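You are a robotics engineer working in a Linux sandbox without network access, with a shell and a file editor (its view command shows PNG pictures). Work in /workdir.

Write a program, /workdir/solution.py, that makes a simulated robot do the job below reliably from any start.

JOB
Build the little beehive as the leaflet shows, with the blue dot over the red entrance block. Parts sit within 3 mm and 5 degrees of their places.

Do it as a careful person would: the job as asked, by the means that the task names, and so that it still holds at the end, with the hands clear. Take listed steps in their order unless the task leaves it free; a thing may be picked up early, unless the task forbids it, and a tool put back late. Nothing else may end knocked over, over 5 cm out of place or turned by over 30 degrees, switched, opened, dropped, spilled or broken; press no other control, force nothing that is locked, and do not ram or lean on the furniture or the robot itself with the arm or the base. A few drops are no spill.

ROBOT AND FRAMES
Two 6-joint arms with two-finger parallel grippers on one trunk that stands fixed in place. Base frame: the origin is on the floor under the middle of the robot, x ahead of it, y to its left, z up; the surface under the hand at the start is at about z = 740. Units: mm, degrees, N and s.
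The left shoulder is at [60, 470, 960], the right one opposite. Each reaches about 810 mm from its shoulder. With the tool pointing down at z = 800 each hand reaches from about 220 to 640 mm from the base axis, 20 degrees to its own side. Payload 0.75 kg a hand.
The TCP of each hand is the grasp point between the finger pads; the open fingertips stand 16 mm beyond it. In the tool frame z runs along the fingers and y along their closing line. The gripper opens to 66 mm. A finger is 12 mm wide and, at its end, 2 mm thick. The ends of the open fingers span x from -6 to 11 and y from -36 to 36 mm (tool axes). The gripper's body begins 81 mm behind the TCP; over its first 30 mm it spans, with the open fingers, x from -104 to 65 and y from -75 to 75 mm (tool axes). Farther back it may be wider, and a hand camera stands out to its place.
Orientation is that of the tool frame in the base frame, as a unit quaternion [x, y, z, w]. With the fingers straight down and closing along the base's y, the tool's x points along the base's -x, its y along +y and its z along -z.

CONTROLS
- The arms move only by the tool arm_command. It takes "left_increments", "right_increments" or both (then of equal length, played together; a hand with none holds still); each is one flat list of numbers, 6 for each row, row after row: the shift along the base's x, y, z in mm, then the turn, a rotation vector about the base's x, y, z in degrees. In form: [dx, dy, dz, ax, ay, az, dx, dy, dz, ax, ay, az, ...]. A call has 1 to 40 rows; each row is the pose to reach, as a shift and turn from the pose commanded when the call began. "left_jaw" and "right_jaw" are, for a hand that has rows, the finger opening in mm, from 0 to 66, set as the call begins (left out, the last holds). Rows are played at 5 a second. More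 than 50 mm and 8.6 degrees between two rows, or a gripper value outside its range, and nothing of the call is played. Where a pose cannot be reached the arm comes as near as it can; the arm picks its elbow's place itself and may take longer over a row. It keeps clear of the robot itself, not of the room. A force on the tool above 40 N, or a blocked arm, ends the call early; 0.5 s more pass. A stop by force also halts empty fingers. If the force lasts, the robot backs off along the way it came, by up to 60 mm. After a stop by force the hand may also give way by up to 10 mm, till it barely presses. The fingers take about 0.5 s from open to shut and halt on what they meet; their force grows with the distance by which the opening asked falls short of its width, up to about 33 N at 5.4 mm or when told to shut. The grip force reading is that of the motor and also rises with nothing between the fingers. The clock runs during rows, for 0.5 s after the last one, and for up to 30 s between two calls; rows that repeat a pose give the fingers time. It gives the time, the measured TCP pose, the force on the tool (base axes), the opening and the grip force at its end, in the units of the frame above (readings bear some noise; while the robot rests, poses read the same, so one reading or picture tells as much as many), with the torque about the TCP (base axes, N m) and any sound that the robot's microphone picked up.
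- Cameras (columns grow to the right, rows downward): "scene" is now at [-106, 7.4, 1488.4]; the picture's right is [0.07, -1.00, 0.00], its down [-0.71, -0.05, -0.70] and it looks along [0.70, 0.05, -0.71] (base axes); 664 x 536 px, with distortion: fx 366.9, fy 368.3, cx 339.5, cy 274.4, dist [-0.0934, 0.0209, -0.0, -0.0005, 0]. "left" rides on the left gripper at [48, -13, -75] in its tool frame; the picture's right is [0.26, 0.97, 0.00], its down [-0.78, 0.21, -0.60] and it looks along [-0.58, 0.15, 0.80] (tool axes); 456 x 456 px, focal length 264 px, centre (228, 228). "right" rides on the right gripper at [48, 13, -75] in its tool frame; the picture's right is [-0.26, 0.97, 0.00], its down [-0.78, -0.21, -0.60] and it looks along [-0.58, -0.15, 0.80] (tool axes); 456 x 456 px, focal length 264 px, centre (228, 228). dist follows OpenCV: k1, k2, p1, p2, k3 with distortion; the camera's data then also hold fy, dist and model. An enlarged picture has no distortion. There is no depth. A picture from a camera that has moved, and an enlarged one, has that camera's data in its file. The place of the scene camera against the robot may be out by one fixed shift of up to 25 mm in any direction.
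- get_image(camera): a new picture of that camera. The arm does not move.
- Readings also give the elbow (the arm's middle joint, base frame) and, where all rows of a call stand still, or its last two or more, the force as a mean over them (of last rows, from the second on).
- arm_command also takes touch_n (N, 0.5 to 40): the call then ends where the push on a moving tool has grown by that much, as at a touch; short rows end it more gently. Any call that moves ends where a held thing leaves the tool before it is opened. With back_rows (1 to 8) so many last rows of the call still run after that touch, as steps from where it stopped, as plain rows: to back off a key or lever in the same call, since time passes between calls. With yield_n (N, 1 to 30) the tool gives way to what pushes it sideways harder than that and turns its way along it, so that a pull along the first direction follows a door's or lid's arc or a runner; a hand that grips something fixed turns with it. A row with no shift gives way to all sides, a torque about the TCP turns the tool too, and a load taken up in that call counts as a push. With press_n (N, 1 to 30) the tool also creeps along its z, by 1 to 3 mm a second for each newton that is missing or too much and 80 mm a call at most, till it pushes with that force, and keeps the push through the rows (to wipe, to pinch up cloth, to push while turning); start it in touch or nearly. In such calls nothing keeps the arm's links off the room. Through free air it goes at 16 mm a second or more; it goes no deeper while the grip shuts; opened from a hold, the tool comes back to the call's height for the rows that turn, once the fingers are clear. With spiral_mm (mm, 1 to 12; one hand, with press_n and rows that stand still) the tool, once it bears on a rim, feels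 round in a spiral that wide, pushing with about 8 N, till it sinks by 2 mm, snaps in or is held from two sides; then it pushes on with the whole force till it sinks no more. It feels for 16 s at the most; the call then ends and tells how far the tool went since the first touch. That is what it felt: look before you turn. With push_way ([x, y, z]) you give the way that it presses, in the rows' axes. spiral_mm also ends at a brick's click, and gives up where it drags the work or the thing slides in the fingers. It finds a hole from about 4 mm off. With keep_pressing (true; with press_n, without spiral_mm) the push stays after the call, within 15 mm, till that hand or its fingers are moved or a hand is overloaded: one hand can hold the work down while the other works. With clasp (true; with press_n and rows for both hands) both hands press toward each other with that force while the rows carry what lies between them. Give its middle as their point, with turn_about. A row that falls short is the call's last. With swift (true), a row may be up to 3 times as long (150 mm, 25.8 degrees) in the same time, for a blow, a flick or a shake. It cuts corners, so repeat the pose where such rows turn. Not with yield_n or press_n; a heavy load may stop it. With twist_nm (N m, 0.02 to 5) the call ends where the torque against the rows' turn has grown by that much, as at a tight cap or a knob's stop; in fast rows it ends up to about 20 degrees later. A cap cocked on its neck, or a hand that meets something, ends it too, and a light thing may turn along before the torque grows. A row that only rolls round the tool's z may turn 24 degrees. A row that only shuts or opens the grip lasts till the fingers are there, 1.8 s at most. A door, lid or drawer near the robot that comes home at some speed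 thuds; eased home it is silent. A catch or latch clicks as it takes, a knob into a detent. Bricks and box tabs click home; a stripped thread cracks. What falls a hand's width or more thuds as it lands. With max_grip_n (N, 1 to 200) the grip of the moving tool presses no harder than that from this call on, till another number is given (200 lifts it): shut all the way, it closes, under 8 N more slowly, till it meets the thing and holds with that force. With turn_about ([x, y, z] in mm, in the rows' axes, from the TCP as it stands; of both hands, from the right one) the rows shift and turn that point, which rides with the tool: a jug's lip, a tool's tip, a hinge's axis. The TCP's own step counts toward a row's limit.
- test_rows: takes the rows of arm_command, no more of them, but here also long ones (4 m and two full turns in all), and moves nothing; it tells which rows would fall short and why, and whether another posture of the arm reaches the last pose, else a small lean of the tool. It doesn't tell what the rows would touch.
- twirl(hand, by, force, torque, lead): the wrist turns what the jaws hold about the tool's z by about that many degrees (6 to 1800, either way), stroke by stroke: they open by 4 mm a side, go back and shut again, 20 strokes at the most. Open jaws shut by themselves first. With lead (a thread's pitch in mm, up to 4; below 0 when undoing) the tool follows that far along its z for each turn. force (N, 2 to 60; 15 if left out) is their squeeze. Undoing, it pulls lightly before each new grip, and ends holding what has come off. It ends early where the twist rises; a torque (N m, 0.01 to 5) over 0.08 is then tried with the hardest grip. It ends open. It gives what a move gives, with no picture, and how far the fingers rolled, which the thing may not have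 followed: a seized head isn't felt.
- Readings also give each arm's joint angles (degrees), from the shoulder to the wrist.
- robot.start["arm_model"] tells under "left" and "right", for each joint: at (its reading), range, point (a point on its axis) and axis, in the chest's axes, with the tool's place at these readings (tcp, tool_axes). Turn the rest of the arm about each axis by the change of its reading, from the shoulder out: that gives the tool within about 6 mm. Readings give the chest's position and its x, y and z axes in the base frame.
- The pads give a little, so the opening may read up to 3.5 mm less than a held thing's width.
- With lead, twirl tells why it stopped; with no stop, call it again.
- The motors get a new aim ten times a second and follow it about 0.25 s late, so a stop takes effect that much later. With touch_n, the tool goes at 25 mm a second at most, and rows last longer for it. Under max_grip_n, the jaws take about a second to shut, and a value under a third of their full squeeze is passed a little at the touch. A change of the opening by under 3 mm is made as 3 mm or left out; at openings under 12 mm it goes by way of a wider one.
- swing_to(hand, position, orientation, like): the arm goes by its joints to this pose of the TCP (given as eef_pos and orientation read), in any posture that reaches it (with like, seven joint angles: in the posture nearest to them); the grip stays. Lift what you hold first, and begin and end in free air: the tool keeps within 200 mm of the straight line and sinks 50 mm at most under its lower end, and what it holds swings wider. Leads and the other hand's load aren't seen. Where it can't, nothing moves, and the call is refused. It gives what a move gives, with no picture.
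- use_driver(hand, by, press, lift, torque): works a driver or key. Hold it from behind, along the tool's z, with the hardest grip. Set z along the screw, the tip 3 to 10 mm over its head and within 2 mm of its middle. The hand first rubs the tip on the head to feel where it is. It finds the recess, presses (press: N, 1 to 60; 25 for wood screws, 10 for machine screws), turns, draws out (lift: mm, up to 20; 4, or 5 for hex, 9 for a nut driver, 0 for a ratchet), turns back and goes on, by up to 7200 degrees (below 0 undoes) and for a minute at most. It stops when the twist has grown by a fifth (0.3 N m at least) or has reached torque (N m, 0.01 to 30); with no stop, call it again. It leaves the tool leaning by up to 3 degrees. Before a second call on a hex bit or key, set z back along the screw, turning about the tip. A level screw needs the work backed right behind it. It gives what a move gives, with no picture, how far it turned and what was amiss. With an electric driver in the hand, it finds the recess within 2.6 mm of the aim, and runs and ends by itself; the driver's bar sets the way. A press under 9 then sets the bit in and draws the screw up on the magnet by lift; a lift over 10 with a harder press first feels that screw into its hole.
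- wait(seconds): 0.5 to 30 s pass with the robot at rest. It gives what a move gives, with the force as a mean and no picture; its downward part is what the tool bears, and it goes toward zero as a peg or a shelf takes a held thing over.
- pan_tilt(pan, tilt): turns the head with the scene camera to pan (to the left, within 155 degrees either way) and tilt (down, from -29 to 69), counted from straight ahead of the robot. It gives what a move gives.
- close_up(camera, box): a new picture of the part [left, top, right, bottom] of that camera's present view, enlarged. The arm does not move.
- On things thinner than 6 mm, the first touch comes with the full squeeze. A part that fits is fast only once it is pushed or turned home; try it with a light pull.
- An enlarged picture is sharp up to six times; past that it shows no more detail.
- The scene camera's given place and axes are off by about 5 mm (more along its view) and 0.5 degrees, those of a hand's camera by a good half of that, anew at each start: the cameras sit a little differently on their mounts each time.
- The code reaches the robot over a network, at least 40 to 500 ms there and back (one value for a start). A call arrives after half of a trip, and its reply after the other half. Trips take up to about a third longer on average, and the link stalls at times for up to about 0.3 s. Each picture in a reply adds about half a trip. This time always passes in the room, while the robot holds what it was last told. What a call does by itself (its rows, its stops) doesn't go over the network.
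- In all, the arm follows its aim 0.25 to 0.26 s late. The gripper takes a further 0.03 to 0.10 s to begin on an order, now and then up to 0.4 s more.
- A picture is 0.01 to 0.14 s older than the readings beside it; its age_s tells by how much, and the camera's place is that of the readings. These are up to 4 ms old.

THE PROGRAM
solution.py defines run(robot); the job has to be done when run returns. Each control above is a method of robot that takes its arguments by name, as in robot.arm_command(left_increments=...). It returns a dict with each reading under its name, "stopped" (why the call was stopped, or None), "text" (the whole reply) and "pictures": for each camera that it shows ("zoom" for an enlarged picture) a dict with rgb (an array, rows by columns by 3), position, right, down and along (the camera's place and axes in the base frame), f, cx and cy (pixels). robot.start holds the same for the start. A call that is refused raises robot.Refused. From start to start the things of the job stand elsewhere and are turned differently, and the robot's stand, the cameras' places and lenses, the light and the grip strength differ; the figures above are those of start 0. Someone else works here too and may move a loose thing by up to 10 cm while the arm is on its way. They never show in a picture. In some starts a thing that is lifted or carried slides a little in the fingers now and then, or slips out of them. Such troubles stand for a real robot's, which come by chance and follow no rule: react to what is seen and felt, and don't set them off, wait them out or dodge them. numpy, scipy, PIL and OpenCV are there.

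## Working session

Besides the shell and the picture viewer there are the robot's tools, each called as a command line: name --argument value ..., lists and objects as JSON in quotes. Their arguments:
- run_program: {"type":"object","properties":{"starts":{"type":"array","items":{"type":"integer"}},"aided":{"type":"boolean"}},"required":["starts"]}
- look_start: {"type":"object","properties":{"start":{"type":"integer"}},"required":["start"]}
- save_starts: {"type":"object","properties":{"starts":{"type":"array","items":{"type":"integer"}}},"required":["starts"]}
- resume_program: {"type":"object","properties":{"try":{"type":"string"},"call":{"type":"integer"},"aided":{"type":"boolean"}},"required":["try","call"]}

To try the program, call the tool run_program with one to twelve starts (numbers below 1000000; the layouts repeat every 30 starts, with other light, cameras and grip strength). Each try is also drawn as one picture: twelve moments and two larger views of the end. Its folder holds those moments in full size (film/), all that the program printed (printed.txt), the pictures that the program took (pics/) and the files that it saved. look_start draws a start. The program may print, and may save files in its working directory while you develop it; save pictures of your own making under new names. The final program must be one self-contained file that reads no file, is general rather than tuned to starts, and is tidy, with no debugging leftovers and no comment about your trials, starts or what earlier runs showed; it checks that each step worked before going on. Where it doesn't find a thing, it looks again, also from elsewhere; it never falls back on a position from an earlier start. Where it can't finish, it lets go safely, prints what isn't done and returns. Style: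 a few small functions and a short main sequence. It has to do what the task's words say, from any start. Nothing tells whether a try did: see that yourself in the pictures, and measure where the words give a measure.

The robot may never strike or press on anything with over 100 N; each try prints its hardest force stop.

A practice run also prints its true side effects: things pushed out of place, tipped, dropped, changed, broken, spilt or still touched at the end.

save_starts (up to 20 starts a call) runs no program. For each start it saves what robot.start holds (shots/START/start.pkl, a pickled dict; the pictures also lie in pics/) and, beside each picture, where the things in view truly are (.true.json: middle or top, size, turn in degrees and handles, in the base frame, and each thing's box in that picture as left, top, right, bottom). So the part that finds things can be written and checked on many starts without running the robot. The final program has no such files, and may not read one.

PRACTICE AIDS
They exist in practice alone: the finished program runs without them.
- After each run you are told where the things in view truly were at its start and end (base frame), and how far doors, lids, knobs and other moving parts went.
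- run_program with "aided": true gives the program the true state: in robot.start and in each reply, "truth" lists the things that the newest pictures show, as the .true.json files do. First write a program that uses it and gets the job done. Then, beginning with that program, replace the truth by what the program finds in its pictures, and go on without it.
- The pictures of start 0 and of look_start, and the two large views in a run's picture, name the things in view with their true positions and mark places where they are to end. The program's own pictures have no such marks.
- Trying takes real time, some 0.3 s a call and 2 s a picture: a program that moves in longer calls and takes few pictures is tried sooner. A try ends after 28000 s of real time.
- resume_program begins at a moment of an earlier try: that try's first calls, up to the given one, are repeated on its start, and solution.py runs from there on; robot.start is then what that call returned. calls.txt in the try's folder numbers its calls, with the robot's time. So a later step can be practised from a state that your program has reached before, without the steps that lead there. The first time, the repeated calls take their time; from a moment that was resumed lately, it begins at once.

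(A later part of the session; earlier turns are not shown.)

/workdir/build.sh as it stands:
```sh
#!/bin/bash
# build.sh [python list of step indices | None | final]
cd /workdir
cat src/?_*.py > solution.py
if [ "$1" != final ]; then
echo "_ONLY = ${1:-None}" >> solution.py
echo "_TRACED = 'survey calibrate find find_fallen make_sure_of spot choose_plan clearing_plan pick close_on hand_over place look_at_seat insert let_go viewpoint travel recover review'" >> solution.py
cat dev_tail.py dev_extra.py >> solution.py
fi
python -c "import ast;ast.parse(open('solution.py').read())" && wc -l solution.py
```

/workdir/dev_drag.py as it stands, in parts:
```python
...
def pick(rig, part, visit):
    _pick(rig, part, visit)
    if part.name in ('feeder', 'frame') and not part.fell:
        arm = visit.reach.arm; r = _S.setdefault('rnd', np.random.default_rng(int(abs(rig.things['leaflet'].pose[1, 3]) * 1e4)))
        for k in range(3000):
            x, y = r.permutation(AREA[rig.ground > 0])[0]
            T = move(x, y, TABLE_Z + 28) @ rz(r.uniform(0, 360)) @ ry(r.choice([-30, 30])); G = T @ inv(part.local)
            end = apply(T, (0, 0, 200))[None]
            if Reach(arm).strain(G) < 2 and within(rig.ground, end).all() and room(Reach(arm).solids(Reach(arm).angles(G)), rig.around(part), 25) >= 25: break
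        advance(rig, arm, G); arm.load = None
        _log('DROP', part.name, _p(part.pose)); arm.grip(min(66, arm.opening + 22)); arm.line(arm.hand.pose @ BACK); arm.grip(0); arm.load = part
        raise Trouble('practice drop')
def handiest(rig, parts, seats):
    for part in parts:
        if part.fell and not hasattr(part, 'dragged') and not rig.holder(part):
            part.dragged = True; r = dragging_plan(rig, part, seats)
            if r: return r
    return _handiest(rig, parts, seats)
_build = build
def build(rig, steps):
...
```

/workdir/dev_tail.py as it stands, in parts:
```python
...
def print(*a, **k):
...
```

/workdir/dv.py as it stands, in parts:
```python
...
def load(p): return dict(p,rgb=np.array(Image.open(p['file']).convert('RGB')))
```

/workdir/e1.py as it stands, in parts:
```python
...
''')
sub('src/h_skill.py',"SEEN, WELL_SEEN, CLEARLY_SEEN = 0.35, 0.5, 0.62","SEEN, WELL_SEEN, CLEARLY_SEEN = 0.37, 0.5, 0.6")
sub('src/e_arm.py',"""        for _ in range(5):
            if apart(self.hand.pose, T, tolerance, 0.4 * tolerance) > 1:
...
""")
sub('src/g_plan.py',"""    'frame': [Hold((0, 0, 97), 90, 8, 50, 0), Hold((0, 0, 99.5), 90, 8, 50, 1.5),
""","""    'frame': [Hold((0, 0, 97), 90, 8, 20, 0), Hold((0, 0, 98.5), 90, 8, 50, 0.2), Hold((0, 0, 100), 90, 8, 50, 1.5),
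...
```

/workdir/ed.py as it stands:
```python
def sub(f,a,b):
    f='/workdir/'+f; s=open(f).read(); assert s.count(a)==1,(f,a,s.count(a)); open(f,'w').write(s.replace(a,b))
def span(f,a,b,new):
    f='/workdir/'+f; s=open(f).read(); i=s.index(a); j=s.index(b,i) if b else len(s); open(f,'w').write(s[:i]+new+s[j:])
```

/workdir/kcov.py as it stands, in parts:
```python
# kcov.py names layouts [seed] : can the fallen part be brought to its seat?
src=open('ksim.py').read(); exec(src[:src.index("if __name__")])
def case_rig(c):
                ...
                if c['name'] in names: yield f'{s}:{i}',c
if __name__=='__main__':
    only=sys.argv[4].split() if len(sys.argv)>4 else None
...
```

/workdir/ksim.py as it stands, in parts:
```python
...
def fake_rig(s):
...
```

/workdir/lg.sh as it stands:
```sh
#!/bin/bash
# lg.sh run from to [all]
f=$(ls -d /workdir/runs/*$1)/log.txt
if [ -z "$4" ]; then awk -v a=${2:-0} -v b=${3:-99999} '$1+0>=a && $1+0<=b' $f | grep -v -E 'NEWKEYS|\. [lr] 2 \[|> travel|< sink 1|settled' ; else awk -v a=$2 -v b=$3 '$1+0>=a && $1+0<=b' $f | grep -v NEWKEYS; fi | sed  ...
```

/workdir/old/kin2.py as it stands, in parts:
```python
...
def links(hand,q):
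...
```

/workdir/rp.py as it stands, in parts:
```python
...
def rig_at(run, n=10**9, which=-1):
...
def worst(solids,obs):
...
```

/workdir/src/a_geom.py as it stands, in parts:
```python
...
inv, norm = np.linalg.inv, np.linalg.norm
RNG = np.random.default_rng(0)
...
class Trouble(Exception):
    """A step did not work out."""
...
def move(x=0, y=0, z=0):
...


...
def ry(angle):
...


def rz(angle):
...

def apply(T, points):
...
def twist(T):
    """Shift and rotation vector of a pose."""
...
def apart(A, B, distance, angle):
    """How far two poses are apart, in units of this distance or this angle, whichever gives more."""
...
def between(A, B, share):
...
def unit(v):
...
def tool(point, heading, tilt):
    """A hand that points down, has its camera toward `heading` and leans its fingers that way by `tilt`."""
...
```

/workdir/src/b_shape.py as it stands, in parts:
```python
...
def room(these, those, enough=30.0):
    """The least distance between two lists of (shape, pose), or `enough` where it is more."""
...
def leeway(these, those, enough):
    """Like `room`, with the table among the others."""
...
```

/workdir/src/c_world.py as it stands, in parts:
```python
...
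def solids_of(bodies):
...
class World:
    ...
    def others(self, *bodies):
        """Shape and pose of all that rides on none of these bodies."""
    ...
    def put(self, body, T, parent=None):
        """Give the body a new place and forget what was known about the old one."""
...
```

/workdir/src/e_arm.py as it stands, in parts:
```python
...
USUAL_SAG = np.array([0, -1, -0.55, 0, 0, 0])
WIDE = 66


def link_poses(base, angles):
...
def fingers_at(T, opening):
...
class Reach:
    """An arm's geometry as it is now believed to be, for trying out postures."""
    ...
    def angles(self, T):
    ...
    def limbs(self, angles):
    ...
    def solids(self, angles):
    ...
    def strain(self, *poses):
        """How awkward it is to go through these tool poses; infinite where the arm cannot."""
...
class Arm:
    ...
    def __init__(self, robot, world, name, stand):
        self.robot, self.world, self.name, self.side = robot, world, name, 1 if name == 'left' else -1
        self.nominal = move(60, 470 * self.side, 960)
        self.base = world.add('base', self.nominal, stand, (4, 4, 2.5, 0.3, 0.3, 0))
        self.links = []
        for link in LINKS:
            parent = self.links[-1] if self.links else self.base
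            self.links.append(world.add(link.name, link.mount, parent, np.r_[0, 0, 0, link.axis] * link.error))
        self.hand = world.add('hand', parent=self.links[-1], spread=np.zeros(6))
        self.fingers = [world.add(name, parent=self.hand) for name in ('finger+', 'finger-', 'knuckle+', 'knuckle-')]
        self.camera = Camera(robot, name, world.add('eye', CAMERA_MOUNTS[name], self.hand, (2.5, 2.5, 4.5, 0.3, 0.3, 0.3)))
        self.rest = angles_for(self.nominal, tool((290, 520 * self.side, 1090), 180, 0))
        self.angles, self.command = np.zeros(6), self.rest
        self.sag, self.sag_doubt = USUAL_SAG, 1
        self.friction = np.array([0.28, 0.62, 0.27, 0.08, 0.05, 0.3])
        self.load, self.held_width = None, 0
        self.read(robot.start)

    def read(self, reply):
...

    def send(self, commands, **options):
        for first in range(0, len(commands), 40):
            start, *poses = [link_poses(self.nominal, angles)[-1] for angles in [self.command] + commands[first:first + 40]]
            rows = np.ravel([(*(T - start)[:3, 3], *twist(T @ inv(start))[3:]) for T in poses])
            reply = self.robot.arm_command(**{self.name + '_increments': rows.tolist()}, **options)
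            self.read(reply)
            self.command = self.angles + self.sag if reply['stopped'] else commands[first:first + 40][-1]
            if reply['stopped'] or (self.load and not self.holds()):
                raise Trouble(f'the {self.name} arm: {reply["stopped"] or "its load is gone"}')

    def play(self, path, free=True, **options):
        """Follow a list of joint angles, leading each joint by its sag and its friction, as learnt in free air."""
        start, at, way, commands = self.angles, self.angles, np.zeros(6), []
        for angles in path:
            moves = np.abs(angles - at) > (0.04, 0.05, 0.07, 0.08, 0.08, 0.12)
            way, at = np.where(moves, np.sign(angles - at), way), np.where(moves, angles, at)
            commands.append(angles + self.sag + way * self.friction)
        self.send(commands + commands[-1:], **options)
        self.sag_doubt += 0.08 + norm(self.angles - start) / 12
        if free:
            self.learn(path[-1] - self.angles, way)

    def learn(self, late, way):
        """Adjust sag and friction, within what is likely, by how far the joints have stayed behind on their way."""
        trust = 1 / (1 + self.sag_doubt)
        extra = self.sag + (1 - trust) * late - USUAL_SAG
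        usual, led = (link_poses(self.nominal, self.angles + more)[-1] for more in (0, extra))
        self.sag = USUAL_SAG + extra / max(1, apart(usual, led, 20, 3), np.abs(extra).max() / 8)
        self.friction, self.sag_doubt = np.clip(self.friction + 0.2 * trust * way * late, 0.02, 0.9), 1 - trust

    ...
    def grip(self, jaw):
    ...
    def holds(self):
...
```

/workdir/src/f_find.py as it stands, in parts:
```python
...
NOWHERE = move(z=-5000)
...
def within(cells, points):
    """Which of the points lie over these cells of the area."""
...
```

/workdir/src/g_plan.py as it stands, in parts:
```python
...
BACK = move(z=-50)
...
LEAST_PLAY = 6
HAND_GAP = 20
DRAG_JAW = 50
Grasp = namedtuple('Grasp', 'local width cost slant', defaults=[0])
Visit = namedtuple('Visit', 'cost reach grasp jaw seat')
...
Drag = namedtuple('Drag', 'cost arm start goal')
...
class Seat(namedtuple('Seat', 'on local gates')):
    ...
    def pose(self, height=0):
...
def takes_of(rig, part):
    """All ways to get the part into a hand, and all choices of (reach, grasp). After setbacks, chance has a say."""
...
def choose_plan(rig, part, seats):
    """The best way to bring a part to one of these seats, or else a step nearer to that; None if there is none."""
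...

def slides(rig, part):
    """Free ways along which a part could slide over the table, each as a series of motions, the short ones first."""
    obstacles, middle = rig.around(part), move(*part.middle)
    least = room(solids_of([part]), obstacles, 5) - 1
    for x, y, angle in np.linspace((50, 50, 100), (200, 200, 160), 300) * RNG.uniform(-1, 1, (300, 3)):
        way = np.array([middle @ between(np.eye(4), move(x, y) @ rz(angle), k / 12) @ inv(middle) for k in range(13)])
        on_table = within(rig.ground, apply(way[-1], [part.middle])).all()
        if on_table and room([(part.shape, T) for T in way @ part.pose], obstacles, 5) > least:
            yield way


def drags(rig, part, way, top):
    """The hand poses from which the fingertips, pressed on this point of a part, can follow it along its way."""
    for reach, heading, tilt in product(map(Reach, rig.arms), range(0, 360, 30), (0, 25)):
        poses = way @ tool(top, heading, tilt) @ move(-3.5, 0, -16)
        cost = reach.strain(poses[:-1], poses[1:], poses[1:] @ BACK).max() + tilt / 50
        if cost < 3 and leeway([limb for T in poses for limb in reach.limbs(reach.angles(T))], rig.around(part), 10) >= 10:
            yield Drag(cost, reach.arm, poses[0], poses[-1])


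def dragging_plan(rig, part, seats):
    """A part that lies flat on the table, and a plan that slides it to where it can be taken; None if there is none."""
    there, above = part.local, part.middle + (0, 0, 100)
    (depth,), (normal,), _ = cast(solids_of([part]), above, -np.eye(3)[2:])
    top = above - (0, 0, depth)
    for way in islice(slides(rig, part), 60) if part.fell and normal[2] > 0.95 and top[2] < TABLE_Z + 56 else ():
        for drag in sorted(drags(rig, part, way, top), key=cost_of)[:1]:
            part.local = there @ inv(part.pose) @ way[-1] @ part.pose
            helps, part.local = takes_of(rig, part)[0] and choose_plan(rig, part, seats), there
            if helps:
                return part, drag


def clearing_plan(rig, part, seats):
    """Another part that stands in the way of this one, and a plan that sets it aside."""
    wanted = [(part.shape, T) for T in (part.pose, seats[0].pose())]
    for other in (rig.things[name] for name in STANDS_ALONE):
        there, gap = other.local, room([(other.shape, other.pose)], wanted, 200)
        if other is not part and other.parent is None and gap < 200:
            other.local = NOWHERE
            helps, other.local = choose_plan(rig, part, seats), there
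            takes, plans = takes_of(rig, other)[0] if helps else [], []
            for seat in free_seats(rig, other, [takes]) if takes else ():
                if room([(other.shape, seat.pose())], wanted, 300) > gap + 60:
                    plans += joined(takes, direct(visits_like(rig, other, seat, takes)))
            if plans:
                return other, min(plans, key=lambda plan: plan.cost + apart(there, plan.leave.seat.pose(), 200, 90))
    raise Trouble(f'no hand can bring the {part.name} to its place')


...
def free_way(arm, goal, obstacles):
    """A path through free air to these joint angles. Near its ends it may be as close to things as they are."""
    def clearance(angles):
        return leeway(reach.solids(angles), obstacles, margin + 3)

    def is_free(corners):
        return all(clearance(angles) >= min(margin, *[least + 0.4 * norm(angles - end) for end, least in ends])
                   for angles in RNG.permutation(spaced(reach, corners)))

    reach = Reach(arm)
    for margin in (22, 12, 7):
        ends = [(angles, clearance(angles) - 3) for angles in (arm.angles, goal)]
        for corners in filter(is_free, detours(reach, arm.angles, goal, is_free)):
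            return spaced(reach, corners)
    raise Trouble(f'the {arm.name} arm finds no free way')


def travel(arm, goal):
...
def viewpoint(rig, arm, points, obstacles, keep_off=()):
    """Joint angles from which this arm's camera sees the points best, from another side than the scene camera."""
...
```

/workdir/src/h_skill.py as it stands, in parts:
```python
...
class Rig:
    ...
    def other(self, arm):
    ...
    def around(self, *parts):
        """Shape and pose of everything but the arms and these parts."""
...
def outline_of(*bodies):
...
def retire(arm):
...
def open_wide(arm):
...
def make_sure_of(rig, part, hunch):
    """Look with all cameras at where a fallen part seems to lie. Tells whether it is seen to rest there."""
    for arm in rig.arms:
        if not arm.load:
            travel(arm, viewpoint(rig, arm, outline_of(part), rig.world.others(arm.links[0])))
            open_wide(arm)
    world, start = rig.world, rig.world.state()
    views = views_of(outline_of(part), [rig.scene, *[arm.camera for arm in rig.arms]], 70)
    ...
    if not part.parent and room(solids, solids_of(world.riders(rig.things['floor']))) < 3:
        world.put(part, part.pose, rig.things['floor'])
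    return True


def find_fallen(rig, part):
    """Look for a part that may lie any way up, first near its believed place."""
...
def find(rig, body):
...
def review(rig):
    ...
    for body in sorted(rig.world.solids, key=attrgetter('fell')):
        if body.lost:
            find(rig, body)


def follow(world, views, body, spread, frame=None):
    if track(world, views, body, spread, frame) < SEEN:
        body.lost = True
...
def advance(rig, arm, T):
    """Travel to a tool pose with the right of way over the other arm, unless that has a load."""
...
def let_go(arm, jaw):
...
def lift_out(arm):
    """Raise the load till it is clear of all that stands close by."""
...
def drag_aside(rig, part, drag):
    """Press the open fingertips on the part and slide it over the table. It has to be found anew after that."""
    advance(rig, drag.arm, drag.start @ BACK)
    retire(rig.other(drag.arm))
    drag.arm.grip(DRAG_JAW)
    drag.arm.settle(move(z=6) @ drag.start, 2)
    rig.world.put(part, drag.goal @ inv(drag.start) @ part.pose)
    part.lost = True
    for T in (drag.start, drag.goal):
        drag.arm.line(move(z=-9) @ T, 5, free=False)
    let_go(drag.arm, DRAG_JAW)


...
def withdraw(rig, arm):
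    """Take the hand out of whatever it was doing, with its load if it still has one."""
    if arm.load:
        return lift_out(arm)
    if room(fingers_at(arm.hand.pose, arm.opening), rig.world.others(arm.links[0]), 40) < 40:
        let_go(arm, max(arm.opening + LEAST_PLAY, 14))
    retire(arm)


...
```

```bash
cd /workdir && ./lg.sh 025_start166 163 173 all | cut -c1-170 | head -16; python - <<'E'
import pickle,numpy as np
np.set_printoptions(precision=1,suppress=True,linewidth=190)
rec=[r for r in pickle.load(open('/workdir/runs/025_start166/rec.pkl','rb')) if isinstance(r[2],dict)]
for n in (166,167,168,169,173): print(n,{k:v for k,v in rec[n][2].items() if 'left' in k and ('joint' in k or 'elbow' in k)},[k for k in rec[n][2] if k not in rec[160][2]][:5])
import glob
for d in sorted(glob.glob('/workdir/runs/01[567]*')+glob.glob('/workdir/runs/02[0-5]*')):
    try: P=pickle.load(open(d+'/plays.pkl','rb'))
    except Exception: continue
    for p in P:
        if np.abs(p['cmd']-p['end']).max()>6 and p['cmd'][2]>30: print(d[14:],p['n'],p['rows'],p['cmd'],p['end'])
E
```

```text
 163 499 . r 3 [3.4 -1.6 5.7 0.1 -0.9 -0.4] {'right_jaw': 0.0} at [456.1, -479.8, 853.6] F [3.1, -0.3, 0.3] op 3.0 26.4 
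 164 501 . r 6 [2.2 -0. 27.9 -0. -0.9 0.1] at [454.7, -479.2, 873.8] F [0.8, 0.8, -5.1] op 3.0 26.1 
 164 501 settled [0.96, -1.29, 2.1, 0.44, 0.26, 0.11] q [-1.1 15.8 106.1 -0.6 57.9 81.5]
 164 501 > place feeder V(right 1.0 G(4.0,S0,[0. 0. 104.],tilt 0,side 0))
 164 501 > viewpoint left
 165 513 . r 40 [7.3 242.5 164.9 -7.6 -2. 130.8] at [468.8, -239.9, 1044.4] F [-10.7, -6.3, -6.1] op 3.0 25.9 
 166 520 . r 36 [-142.5 232.5 -25.8 -8.7 -8.4 131.3] at [328.4, -5.9, 1020.6] F [-2.1, -5.5, 0.2] op 3.0 25.7 
 166 520 > travel left
 167 548 . l 40 [100.7 256.4 211.4 -57.6 70.5 59.] at [181.0, -107.2, 1182.6] F [-0.3, -12.8, 3.2] op 65.8 0.1 
 168 549 . l 40 [40.3 96.9 -114.5 38. -84.8 -144.7] at [181.0, -107.2, 1182.6] F [-0.4, -12.9, 4.5] op 65.8 0.0 
 169 550 . l 26 [106.2 -4.1 -114.7 -11.1 49.3 30.5] at [181.0, -107.2, 1182.6] F [0.3, -13.2, 3.3] op 65.8 0.0 
 169 550 < travel cpu 22.7
 169 550 > insert right
 169 550 > look_at_seat right 2.00
 172 550 = track floor 0.77 [0.71, 0.79, 0.6] [410.2 23.7 740.2] [-0. -0.1 -177.5] d [0.2 0. -0. 0. -0. 0.] TRUE d=[3.2 -19.2 -6.1] yaw -178.0 tilt 0 z [740.0, 792.0]
 172 550 = track feeder 0.79 [0.76, 0.82, 0.0] [335.5 19. 908.6] [-4.5 3.2 -177.6] d [0.3 0.6 0.2 0.3 -0.1 0.1] TRUE d=[3.5 -18.5 -0.4] yaw -178.0 tilt 6 z [904.0, 1027.0
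166 {'left_joint angles': [90.4, 42.6, 0.0, 62.7, -77.8, 36.6, -137.9], 'left_elbow': [58.2, 222.9, 1141.2]} ['time', 'left_eef_pos', 'left_orientation', 'left_contact_force', 'left_wrist_torque']
167 {'left_joint angles': [90.8, 16.5, 0.0, 68.6, -56.7, 50.4, -143.6], 'left_elbow': [57.9, 328.1, 1231.1], "left joints allow a turn about the tool's z of": [30.0, 0.0]} ['time', 'left_eef_pos', 'left_orientation', 'left_contact_force', 'left_wrist_torque']
168 {'left_joint angles': [90.8, 16.5, 0.0, 68.6, -56.7, 50.4, -143.6], 'left_elbow': [57.9, 328.1, 1231.1], "left joints allow a turn about the tool's z of": [30.0, 0.0]} ['time', 'left_eef_pos', 'left_orientation', 'left_contact_force', 'left_wrist_torque']
169 {'left_joint angles': [90.8, 16.5, 0.0, 68.6, -56.7, 50.4, -143.6], 'left_elbow': [57.9, 328.1, 1231.1], "left joints allow a turn about the tool's z of": [30.0, 0.0]} ['time', 'left_eef_pos', 'left_orientation', 'left_contact_force', 'left_wrist_torque']
173 {'left_joint angles': [90.8, 16.5, 0.0, 68.6, -56.7, 50.4, -143.6], 'left_elbow': [57.9, 328.1, 1231.1]} ['time', 'left_eef_pos', 'left_orientation', 'left_contact_force', 'left_wrist_torque']
023_start201 139 5 [-58.8  56.4  35.1  22.9  61.8 123.6] [-58.9  54.8  42.1  22.4  57.1 122.8]
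023_start201 148 9 [-58.4  51.9  31.3  21.5  65.4 126.3] [-58.2  51.5  38.7  21.3  60.5 125. ]
023_start201 198 2 [-59.6  52.4  39.5  38.1  59.6 120.7] [-59.6  52.9  46.   38.6  55.6 118.6]
025_start166 166 105 [-20.7  31.8  81.7 -70.6  92.2 -62.7] [-90.8  16.5  68.6  56.8  50.5 143.4]
```

```bash
cd /workdir && python - <<'E'
import pickle
rec=[r for r in pickle.load(open('/workdir/runs/025_start166/rec.pkl','rb')) if isinstance(r[2],dict)]
open('solution.py','w').write('''ROWS=%r
def run(robot):
    r=robot.test_rows(left_increments=ROWS); print(r['text'][:600])
    r=robot.arm_command(left_increments=ROWS); print(r['stopped'],[l[:400] for l in r['text'].splitlines() if not l.startswith(('right','left_','chest','head'))],r['left_eef_pos'],[k for k in r if k not in robot.start])
    r=robot.arm_command(left_increments=[0,0,0,0,0,0]*3); print(r['left_eef_pos'])
    r=robot.arm_command(left_increments=[20,0,-20,0,0,0]*3); print(r['left_eef_pos'])
'''%(rec[167][1]['left_increments'],))
E
sed -n 165,168p runs/025_start166/calls.txt
```

```text
165 512.6 s arm_command
166 520.5 s arm_command
167 548.0 s arm_command
168 548.8 s arm_command
```

resume_program --try "025_start166" --call 166

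```text
start 166: the program ran to its end; ended at 528 s after 4 calls; force stops 0; side effects: hive feeder is still touched; picture: runs/026_start166/film.png
truly, at the start (base frame, mm): hive floor middle [413.0, 16.0, 766.0], turned -178.0 degrees; entrance block middle [338.0, 161.0, 748.0], turned -31.0 degrees; hive box middle [493.0, 388.0, 795.0], turned -82.0 degrees; queen screen middle [525.0, -328.0, 813.0], turned -71.0 degrees; bee feeder middle [509.0, -470.0, 797.0], turned -21.0 degrees; comb frame middle [457.0, -136.0, 803.0], turned -71.0 degrees; comb frame middle [470.0, -173.0, 803.0], turned -71.0 degrees; comb frame middle [484.0, -211.0, 803.0], turned -71.0 degrees; comb frame middle [497.0, -249.0, 803.0], turned -71.0 degrees; comb frame middle [510.0, -287.0, 803.0], turned -71.0 degrees; cover board middle [298.0, -233.0, 754.0], turned -87.0 degrees; hive roof middle [312.0, 333.0, 778.0], turned -87.0 degrees; comb rack middle [490.0, -230.0, 755.0], turned -71.0 degrees; beehive leaflet middle [747.0, 86.0, 873.0], turned -91.0 degrees
truly, at the end (base frame, mm): hive floor middle [413.0, 15.0, 766.0], turned -178.0 degrees; entrance block middle [338.0, 161.0, 748.0], turned -31.0 degrees; hive box middle [414.0, 4.0, 835.0], turned -178.0 degrees; queen screen middle [525.0, -328.0, 813.0], turned -71.0 degrees; bee feeder middle [336.0, -4.0, 965.0], turned -178.0 degrees; comb frame middle [457.0, -136.0, 803.0], turned -71.0 degrees; comb frame middle [470.0, -173.0, 803.0], turned -71.0 degrees; comb frame middle [484.0, -211.0, 803.0], turned -71.0 degrees; comb frame middle [497.0, -249.0, 803.0], turned -71.0 degrees; comb frame middle [510.0, -287.0, 803.0], turned -71.0 degrees; cover board middle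 [298.0, -233.0, 754.0], turned -87.0 degrees; hive roof middle [312.0, 333.0, 778.0], turned -87.0 degrees; comb rack middle [490.0, -230.0, 755.0], turned -71.0 degrees
left hand would fall short: row 21, 22, 23, 24, 25, 26, 27, 28, 29, 30, 31, 32, 33, 34, 35, 36, 37, 38, 39, 40 (row 21: the arm would meet the other arm; short by 9.0 mm and 4.0 degrees; another posture of the arm reaches the last pose)
None ['time: 525.4', 'left hand out of reach, approached as far as the arm can: row 21 (row 21: the arm would meet the other arm; short by 9.0 mm and 4.0 degrees)', "left joints allow a turn about the tool's z of: [30.0, 0.0]"] [181.8, -106.8, 1182.9] ['left hand out of reach, approached as far as the arm can', "left joints allow a turn about the tool's z of"]
[181.8, -106.8, 1182.9]
[181.8, -106.8, 1182.9]
```

```bash
cd /workdir && cat > t6.py <<'E'
exec(open('/workdir/rp.py').read())
rig=rig_at('025_start166',172); L,R=rig.arms
print(worst(Reach(L).solids(L.angles),Reach(R).solids(R.angles)), '|', worst(Reach(L).solids(L.angles),solids_of(R.links[:2])))
q=np.array([-90.4,42.5,62.8,77.8,36.6,137.7])
print(worst(Reach(L).solids(q),Reach(R).solids(R.angles)), '|', worst(Reach(L).solids(q),solids_of(R.links[:2])), Reach(L).pose(q)[:3,3], Reach(L).pose(np.array([-20.5,32.7,81.8,-71.1,92.5,-62.6]))[:3,3])
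E
python t6.py
```

```text
21.3 finger-/cuff | 30.0 cuff/shoulder
30.0 cuff/cuff | 30.0 cuff/shoulder [ 171.62 -195.06  993.43] [ 414.51  156.15 1003.94]
```

```bash
cd /workdir && python - <<'E'
from ed import *
span('src/e_arm.py','''    def send(self, commands, **options):''','''    def play(self''','''    def send(self, commands, **options):
        for first in range(0, len(commands), 40):
            start, *poses = [link_poses(self.nominal, angles)[-1] for angles in [self.command] + commands[first:first + 40]]
            rows = np.ravel([(*(T - start)[:3, 3], *twist(T @ inv(start))[3:]) for T in poses])
            reply = self.robot.arm_command(**{self.name + '_increments': rows.tolist()}, **options)
            self.read(reply)
            self.command = commands[first:first + 40][-1]
            self.check(reply, poses[-1])

    def check(self, reply, goal):
        """Make sure that a move has got to its goal with its load. One that was cut short leaves the command where it ended."""
        if reply['stopped'] or f'{self.name} hand out of reach' in reply['text']:
            self.sag, self.command = USUAL_SAG, self.angles + USUAL_SAG
        if reply['stopped'] or (self.load and not self.holds()):
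            raise Trouble(f'the {self.name} arm: {reply["stopped"] or "its load is gone"}')
        if apart(link_poses(self.nominal, self.angles)[-1], goal, 50, 10) > 1:
            self.berths = BERTHS
            raise Trouble(f'the {self.name} arm fell short')

''')
sub('src/e_arm.py','''WIDE = 66
''','''BERTHS = (40, 22, 12, 7)
WIDE = 66
''')
sub('src/e_arm.py','self.load, self.held_width = None, 0','self.load, self.held_width, self.berths = None, 0, BERTHS[1:]')
sub('src/e_arm.py','apart(usual, led, 20, 3)','apart(usual, led, 22, 4)')
sub('src/g_plan.py','for margin in (22, 12, 7):','for margin in arm.berths:')
sub('src/g_plan.py','DRAG_JAW = 50\n','')
span('src/g_plan.py','def slides(rig, part):','def clearing_plan','''def slides(rig, part):
    """Free ways along which a part could slide over the table, each as a series of motions, the short ones first."""
    obstacles, middle = rig.around(part), move(*part.middle)
    least = room(solids_of([part]), obstacles, 5) - 1
    for length in np.linspace(50, 170, 300):
        motion = move(*length * unit(RNG.standard_normal(2))) @ rz(RNG.uniform(-length, length))
        way = np.array([middle @ between(np.eye(4), motion, k / 12) @ inv(middle) for k in range(13)])
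        on_table = within(rig.ground, apply(way[-1], [part.middle])).all()
        if on_table and room([(part.shape, T) for T in way @ part.pose], obstacles, 5) > least:
            yield way


def drags(rig, part, way, top):
    """The ways in which the fingertips, pressed on this point of a part, can follow it along its way."""
    for reach, heading in product(map(Reach, rig.arms), range(0, 360, 30)):
        poses = way @ tool(top, heading, 0) @ move(-3.5, 0, -16)
        cost = reach.strain(poses[:-1], poses[1:], poses[1:] @ BACK).max()
        if cost < 3 and leeway([limb for T in poses for limb in reach.limbs(reach.angles(T))], rig.around(part), 10) >= 10:
            yield Drag(cost, reach.arm, poses[0], poses[-1])


def dragging_plan(rig, part, seats):
    """The feeder, if it lies on its side, and a plan that slides it to where a hand can get at its mouth; else None."""
    there, top = part.local, part.middle + (0, 0, part.shape.high[0])
    for way in islice(slides(rig, part), 80) if part.name == 'feeder' and abs(part.pose[2, 0]) > 0.95 else ():
        for drag in sorted(drags(rig, part, way, top), key=cost_of)[:1]:
            part.local = there @ inv(part.pose) @ way[-1] @ part.pose
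            helps, part.local = takes_of(rig, part)[0] and choose_plan(rig, part, seats), there
            if helps:
                return part, drag


''')
sub('src/h_skill.py','''    advance(rig, drag.arm, drag.start @ BACK)
    retire(rig.other(drag.arm))
    drag.arm.grip(DRAG_JAW)
''','''    retire(rig.other(drag.arm))
    advance(rig, drag.arm, drag.start @ BACK)
    open_wide(drag.arm)
''')
sub('src/h_skill.py','''move(z=-9) @ T, 5, free=False)
    let_go(drag.arm, DRAG_JAW)''','''move(z=-7) @ T, 4, free=False)
    let_go(drag.arm, WIDE)''')
sub('src/h_skill.py','''    if arm.load:
        return lift_out(arm)
    if room(fingers_at(arm.hand.pose, arm.opening), rig.world.others(arm.links[0]), 40) < 40:
        let_go(arm, max(arm.opening + LEAST_PLAY, 14))
    retire(arm)
''','''    with suppress(Trouble):
        if arm.load:
            lift_out(arm)
        elif room(fingers_at(arm.hand.pose, arm.opening), rig.world.others(arm.links[0]), 40) < 40:
            let_go(arm, max(arm.opening + LEAST_PLAY, 14))
    if not arm.load:
        retire(arm)
''')
sub('src/h_skill.py','''        if body.lost:
            find(rig, body)
''','''        if body.lost:
            find(rig, body)
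            for arm in rig.arms:
                if not arm.load:
                    retire(arm)
''')
E
python undef.py; python - <<'E'
import pickle,glob,numpy as np
exec(open('/workdir/dv.py').read())
N=move(60,470,960); fk=lambda q: link_poses(N,q)[-1]; A=[]
for d in sorted(glob.glob('/workdir/runs/01[67]*')+glob.glob('/workdir/runs/02[0-5]*')):
    if not os.path.exists(d+'/rec.pkl'): continue
    rec=[r for r in pickle.load(open(d+'/rec.pkl','rb')) if isinstance(r[2],dict)]
    L=[(n,str(v)[:90]) for n,r in enumerate(rec) for k,v in r[2].items() if 'out of reach' in k]
    if L: print(d[14:],len(L),L[0])
    A+=[apart(fk(p['end']),fk(p['cmd']),50,10) for p in pickle.load(open(d+'/plays.pkl','rb'))]
print(np.percentile(A,[50,99,99.9,99.97]))
E
```

```text
undefined {}
unused ['run']
025_start166 3 (167, 'row 21 (row 21: the arm would meet the other arm; short by 9.0 mm and 4.0 degrees)')
[0.25 0.68 0.83 1.04]
```

```bash
cd /workdir && python - <<'E'
from ed import *
span('src/e_arm.py','''            self.check(reply, poses[-1])''','''    def play(self''','''            self.check(reply)

    def check(self, reply):
        """Make sure that a move has got to its end with its load. One that was cut short leaves the command where it ended."""
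        hitch = reply['stopped']
        if f'{self.name} hand out of reach' in reply['text']:
            hitch, self.berths = 'it fell short', BERTHS
        if hitch:
            self.sag, self.command = USUAL_SAG, self.angles + USUAL_SAG
        if hitch or (self.load and not self.holds()):
            raise Trouble(f'the {self.name} arm: {hitch or "its load is gone"}')

''')
sub('src/h_skill.py','''            find(rig, body)
            for arm in rig.arms:
                if not arm.load:
                    retire(arm)
''','''            find(rig, body)
''')
sub('src/h_skill.py','''    for arm in rig.arms:
        if not arm.load:
            travel(arm, viewpoint(rig, arm, outline_of(part), rig.world.others(arm.links[0])))
            open_wide(arm)
''','''    free = [arm for arm in rig.arms if not arm.load]
    for arm in free:
        travel(arm, viewpoint(rig, arm, outline_of(part), rig.world.others(arm.links[0])))
        open_wide(arm)
''')
sub('src/h_skill.py','''        world.put(part, part.pose, rig.things['floor'])
    return True
''','''        world.put(part, part.pose, rig.things['floor'])
    for arm in free[::-1]:
        retire(arm)
    return True
''')
sub('dev_drag.py',"part.name in ('feeder', 'frame')","part.name in ('feeder',)")
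span('dev_drag.py','def handiest','_build = build','')
sub('dev_drag.py','rig.around(part), 25) >= 25: break','''rig.around(part), 25) >= 25:
                d = unit(T[:2, 2])
                if (d @ unit(arm.base.pose[:2, 3] - (x, y)) < -0.75 and d[0] > 0.6) or room([(part.shape, move(*110 * d) @ T)], rig.around(part)) < 5: break''')
E
python undef.py; cp dev_drag.py dev_extra.py; ./build.sh "[1,3]"
cat > t7.py <<'E'
src=open('kcov.py').read(); exec(src[:src.index("if __name__==")].replace('if __name__"','if __name__"'))
for yaw in range(0,360,30):
    rig=fake_rig(12); p=rig.things['feeder']; rig.world.put(rig.things['screen'],NOWHERE); rig.world.put(p,move(430,-400,758)@rz(yaw)@ry(90)@move(z=-57)); p.fell=True
    print(yaw,len(takes_of(rig,p)[0]),end='; ')
E
sed -i 's/src.index("if __name__==")/src.rindex("if __name__")/' t7.py; python t7.py
```

```text
undefined {}
unused ['run']
2070 solution.pyTraceback (most recent call last):
  File "/workdir/t7.py", line 4, in <module>
    print(yaw,len(takes_of(rig,p)[0]),end='; ')
    ~~~~~^^^^^^^^^^^^^^^^^^^^^^^^^^^^^^^^^^^^^^
  File "<string>", line 44, in print
TypeError: can only concatenate str (not "int") to str
```

```bash
cd /workdir && sed -i 's/< -0.75 and d\[0\] > 0.6)/> 0.8)/' dev_drag.py && cp dev_drag.py dev_extra.py && ./build.sh "[1,3]" && sed -i 's/    print(yaw/    _print(yaw/' t7.py && python t7.py
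```

```text
2070 solution.py
0 0; 30 0; 60 0; 90 0; 120 0; 150 3; 180 2; 210 2; 240 7; 270 6; 300 6; 330 2; 
```

run_program --starts '[162,166,168,172]' --aided true

```text
start 162: the program ran to its end; ended at 410 s after 162 calls; force stops 0; side effects: none; picture: runs/027_start162/film.png
truly, at the start (base frame, mm): hive floor middle [386.0, 87.0, 766.0], turned -85.0 degrees; entrance block middle [563.0, 147.0, 748.0], turned -72.0 degrees; hive box middle [493.0, 389.0, 795.0], turned -80.0 degrees; queen screen middle [479.0, -269.0, 813.0], turned -87.0 degrees; bee feeder middle [436.0, -428.0, 797.0], turned 103.0 degrees; comb frame middle [467.0, -65.0, 803.0], turned -87.0 degrees; comb frame middle [469.0, -105.0, 803.0], turned -87.0 degrees; comb frame middle [472.0, -145.0, 803.0], turned -87.0 degrees; comb frame middle [474.0, -185.0, 803.0], turned -87.0 degrees; comb frame middle [477.0, -225.0, 803.0], turned -87.0 degrees; cover board middle [312.0, -172.0, 754.0], turned -90.0 degrees; hive roof middle [298.0, 385.0, 778.0], turned -94.0 degrees; comb rack middle [473.0, -165.0, 755.0], turned -87.0 degrees; beehive leaflet middle [741.0, 45.0, 873.0], turned -87.0 degrees
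truly, at the end (base frame, mm): hive floor middle [386.0, 87.0, 766.0], turned -85.0 degrees; entrance block middle [563.0, 147.0, 748.0], turned -72.0 degrees; hive box middle [397.0, 87.0, 835.0], turned -85.0 degrees; queen screen middle [479.0, -269.0, 813.0], turned -87.0 degrees; bee feeder middle [403.0, 14.0, 821.0], turned 96.0 degrees; comb frame middle [467.0, -65.0, 803.0], turned -87.0 degrees; comb frame middle [469.0, -105.0, 803.0], turned -87.0 degrees; comb frame middle [472.0, -145.0, 803.0], turned -87.0 degrees; comb frame middle [474.0, -185.0, 803.0], turned -87.0 degrees; comb frame middle [477.0, -225.0, 803.0], turned -87.0 degrees; cover board middle [312.0, -172.0, 754.0], turned -90.0 degrees; hive roof middle [298.0, 385.0, 778.0], turned -94.0 degrees
The hive is built.
calls 162 time 409.8 cpu 123

start 166: the program ran to its end; ended at 528 s after 184 calls; force stops 0; side effects: none; picture: runs/027_start166/film.png
truly, at the start (base frame, mm): hive floor middle [413.0, 16.0, 766.0], turned -178.0 degrees; entrance block middle [338.0, 161.0, 748.0], turned -31.0 degrees; hive box middle [493.0, 388.0, 795.0], turned -82.0 degrees; queen screen middle [525.0, -328.0, 813.0], turned -71.0 degrees; bee feeder middle [509.0, -470.0, 797.0], turned -21.0 degrees; comb frame middle [457.0, -136.0, 803.0], turned -71.0 degrees; comb frame middle [470.0, -173.0, 803.0], turned -71.0 degrees; comb frame middle [484.0, -211.0, 803.0], turned -71.0 degrees; comb frame middle [497.0, -249.0, 803.0], turned -71.0 degrees; comb frame middle [510.0, -287.0, 803.0], turned -71.0 degrees; cover board middle [298.0, -233.0, 754.0], turned -87.0 degrees; hive roof middle [312.0, 333.0, 778.0], turned -87.0 degrees; comb rack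 middle [490.0, -230.0, 755.0], turned -71.0 degrees; beehive leaflet middle [747.0, 86.0, 873.0], turned -91.0 degrees
truly, at the end (base frame, mm): hive floor middle [413.0, 16.0, 766.0], turned -178.0 degrees; entrance block middle [338.0, 161.0, 748.0], turned -31.0 degrees; hive box middle [414.0, 5.0, 835.0], turned -178.0 degrees; queen screen middle [525.0, -328.0, 813.0], turned -71.0 degrees; bee feeder middle [340.0, 2.0, 821.0], turned -178.0 degrees; comb frame middle [457.0, -136.0, 803.0], turned -71.0 degrees; comb frame middle [470.0, -173.0, 803.0], turned -71.0 degrees; comb frame middle [484.0, -211.0, 803.0], turned -71.0 degrees; comb frame middle [497.0, -249.0, 803.0], turned -71.0 degrees; comb frame middle [510.0, -287.0, 803.0], turned -71.0 degrees; cover board middle [298.0, -233.0, 754.0], turned -87.0 degrees; hive roof middle [312.0, 333.0, 778.0], turned -87.0 degrees
The hive is built.
calls 184 time 528.2 cpu 181

start 168: the program ran to its end; ended at 507 s after 193 calls; force stops 0; side effects: none; picture: runs/027_start168/film.png
truly, at the start (base frame, mm): hive floor middle [379.0, 95.0, 766.0], turned -95.0 degrees; entrance block middle [543.0, -1.0, 748.0], turned -111.0 degrees; hive box middle [516.0, 383.0, 795.0], turned -98.0 degrees; queen screen middle [446.0, -295.0, 813.0], turned -99.0 degrees; bee feeder middle [348.0, -419.0, 797.0], turned -125.0 degrees; comb frame middle [476.0, -94.0, 803.0], turned -99.0 degrees; comb frame middle [470.0, -133.0, 803.0], turned -99.0 degrees; comb frame middle [464.0, -173.0, 803.0], turned -99.0 degrees; comb frame middle [458.0, -212.0, 803.0], turned -99.0 degrees; comb frame middle [452.0, -252.0, 803.0], turned -99.0 degrees; cover board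 middle [289.0, -177.0, 754.0], turned -92.0 degrees; hive roof middle [309.0, 385.0, 778.0], turned -92.0 degrees; comb rack middle [461.0, -193.0, 755.0], turned -99.0 degrees; beehive leaflet middle [727.0, 150.0, 873.0], turned -93.0 degrees
truly, at the end (base frame, mm): hive floor middle [379.0, 95.0, 766.0], turned -95.0 degrees; entrance block middle [543.0, -1.0, 748.0], turned -111.0 degrees; hive box middle [390.0, 94.0, 835.0], turned -95.0 degrees; queen screen middle [446.0, -295.0, 813.0], turned -99.0 degrees; bee feeder middle [385.0, 21.0, 821.0], turned 86.0 degrees; comb frame middle [476.0, -94.0, 803.0], turned -99.0 degrees; comb frame middle [470.0, -133.0, 803.0], turned -99.0 degrees; comb frame middle [464.0, -173.0, 803.0], turned -99.0 degrees; comb frame middle [458.0, -212.0, 803.0], turned -99.0 degrees; comb frame middle [452.0, -252.0, 803.0], turned -99.0 degrees; cover board middle [289.0, -177.0, 754.0], turned -92.0 degrees; hive roof middle [309.0, 385.0, 778.0], turned -92.0 degrees
The hive is built.
calls 193 time 507.2 cpu 159

start 172: the program ran to its end; ended at 978 s after 234 calls; force stops 0; side effects: none; picture: runs/027_start172/film.png
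truly, at the start (base frame, mm): hive floor middle [491.0, 65.0, 766.0], turned -96.0 degrees; entrance block middle [343.0, 109.0, 748.0], turned 44.0 degrees; hive box middle [734.0, 382.0, 795.0], turned -169.0 degrees; queen screen middle [565.0, -322.0, 813.0], turned -93.0 degrees; bee feeder middle [389.0, -380.0, 797.0], turned -176.0 degrees; comb frame middle [576.0, -118.0, 803.0], turned -93.0 degrees; comb frame middle [574.0, -158.0, 803.0], turned -93.0 degrees; comb frame middle [572.0, -198.0, 803.0], turned -93.0 degrees; comb frame middle [570.0, -238.0, 803.0], turned -93.0 degrees; comb frame middle [567.0, -278.0, 803.0], turned -93.0 degrees; cover board middle [388.0, -188.0, 754.0], turned -111.0 degrees; hive roof middle [466.0, 355.0, 778.0], turned -86.0 degrees; comb rack middle [571.0, -218.0, 755.0], turned -93.0 degrees; beehive leaflet middle [782.0, -1.0, 873.0], turned -94.0 degrees
truly, at the end (base frame, mm): hive floor middle [492.0, 65.0, 766.0], turned -95.0 degrees; entrance block middle [345.0, 111.0, 748.0], turned 45.0 degrees; hive box middle [503.0, 64.0, 835.0], turned -95.0 degrees; queen screen middle [565.0, -322.0, 813.0], turned -93.0 degrees; bee feeder middle [195.0, 81.0, 103.0], turned 33.0 degrees; comb frame middle [576.0, -118.0, 803.0], turned -93.0 degrees; comb frame middle [574.0, -158.0, 803.0], turned -93.0 degrees; comb frame middle [572.0, -198.0, 803.0], turned -93.0 degrees; comb frame middle [570.0, -238.0, 803.0], turned -93.0 degrees; comb frame middle [567.0, -278.0, 803.0], turned -93.0 degrees; cover board middle [388.0, -188.0, 754.0], turned -111.0 degrees; hive roof middle [466.0, 355.0, 778.0], turned -86.0 degrees
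Not in place: feeder.
calls 234 time 977.5 cpu 453
```

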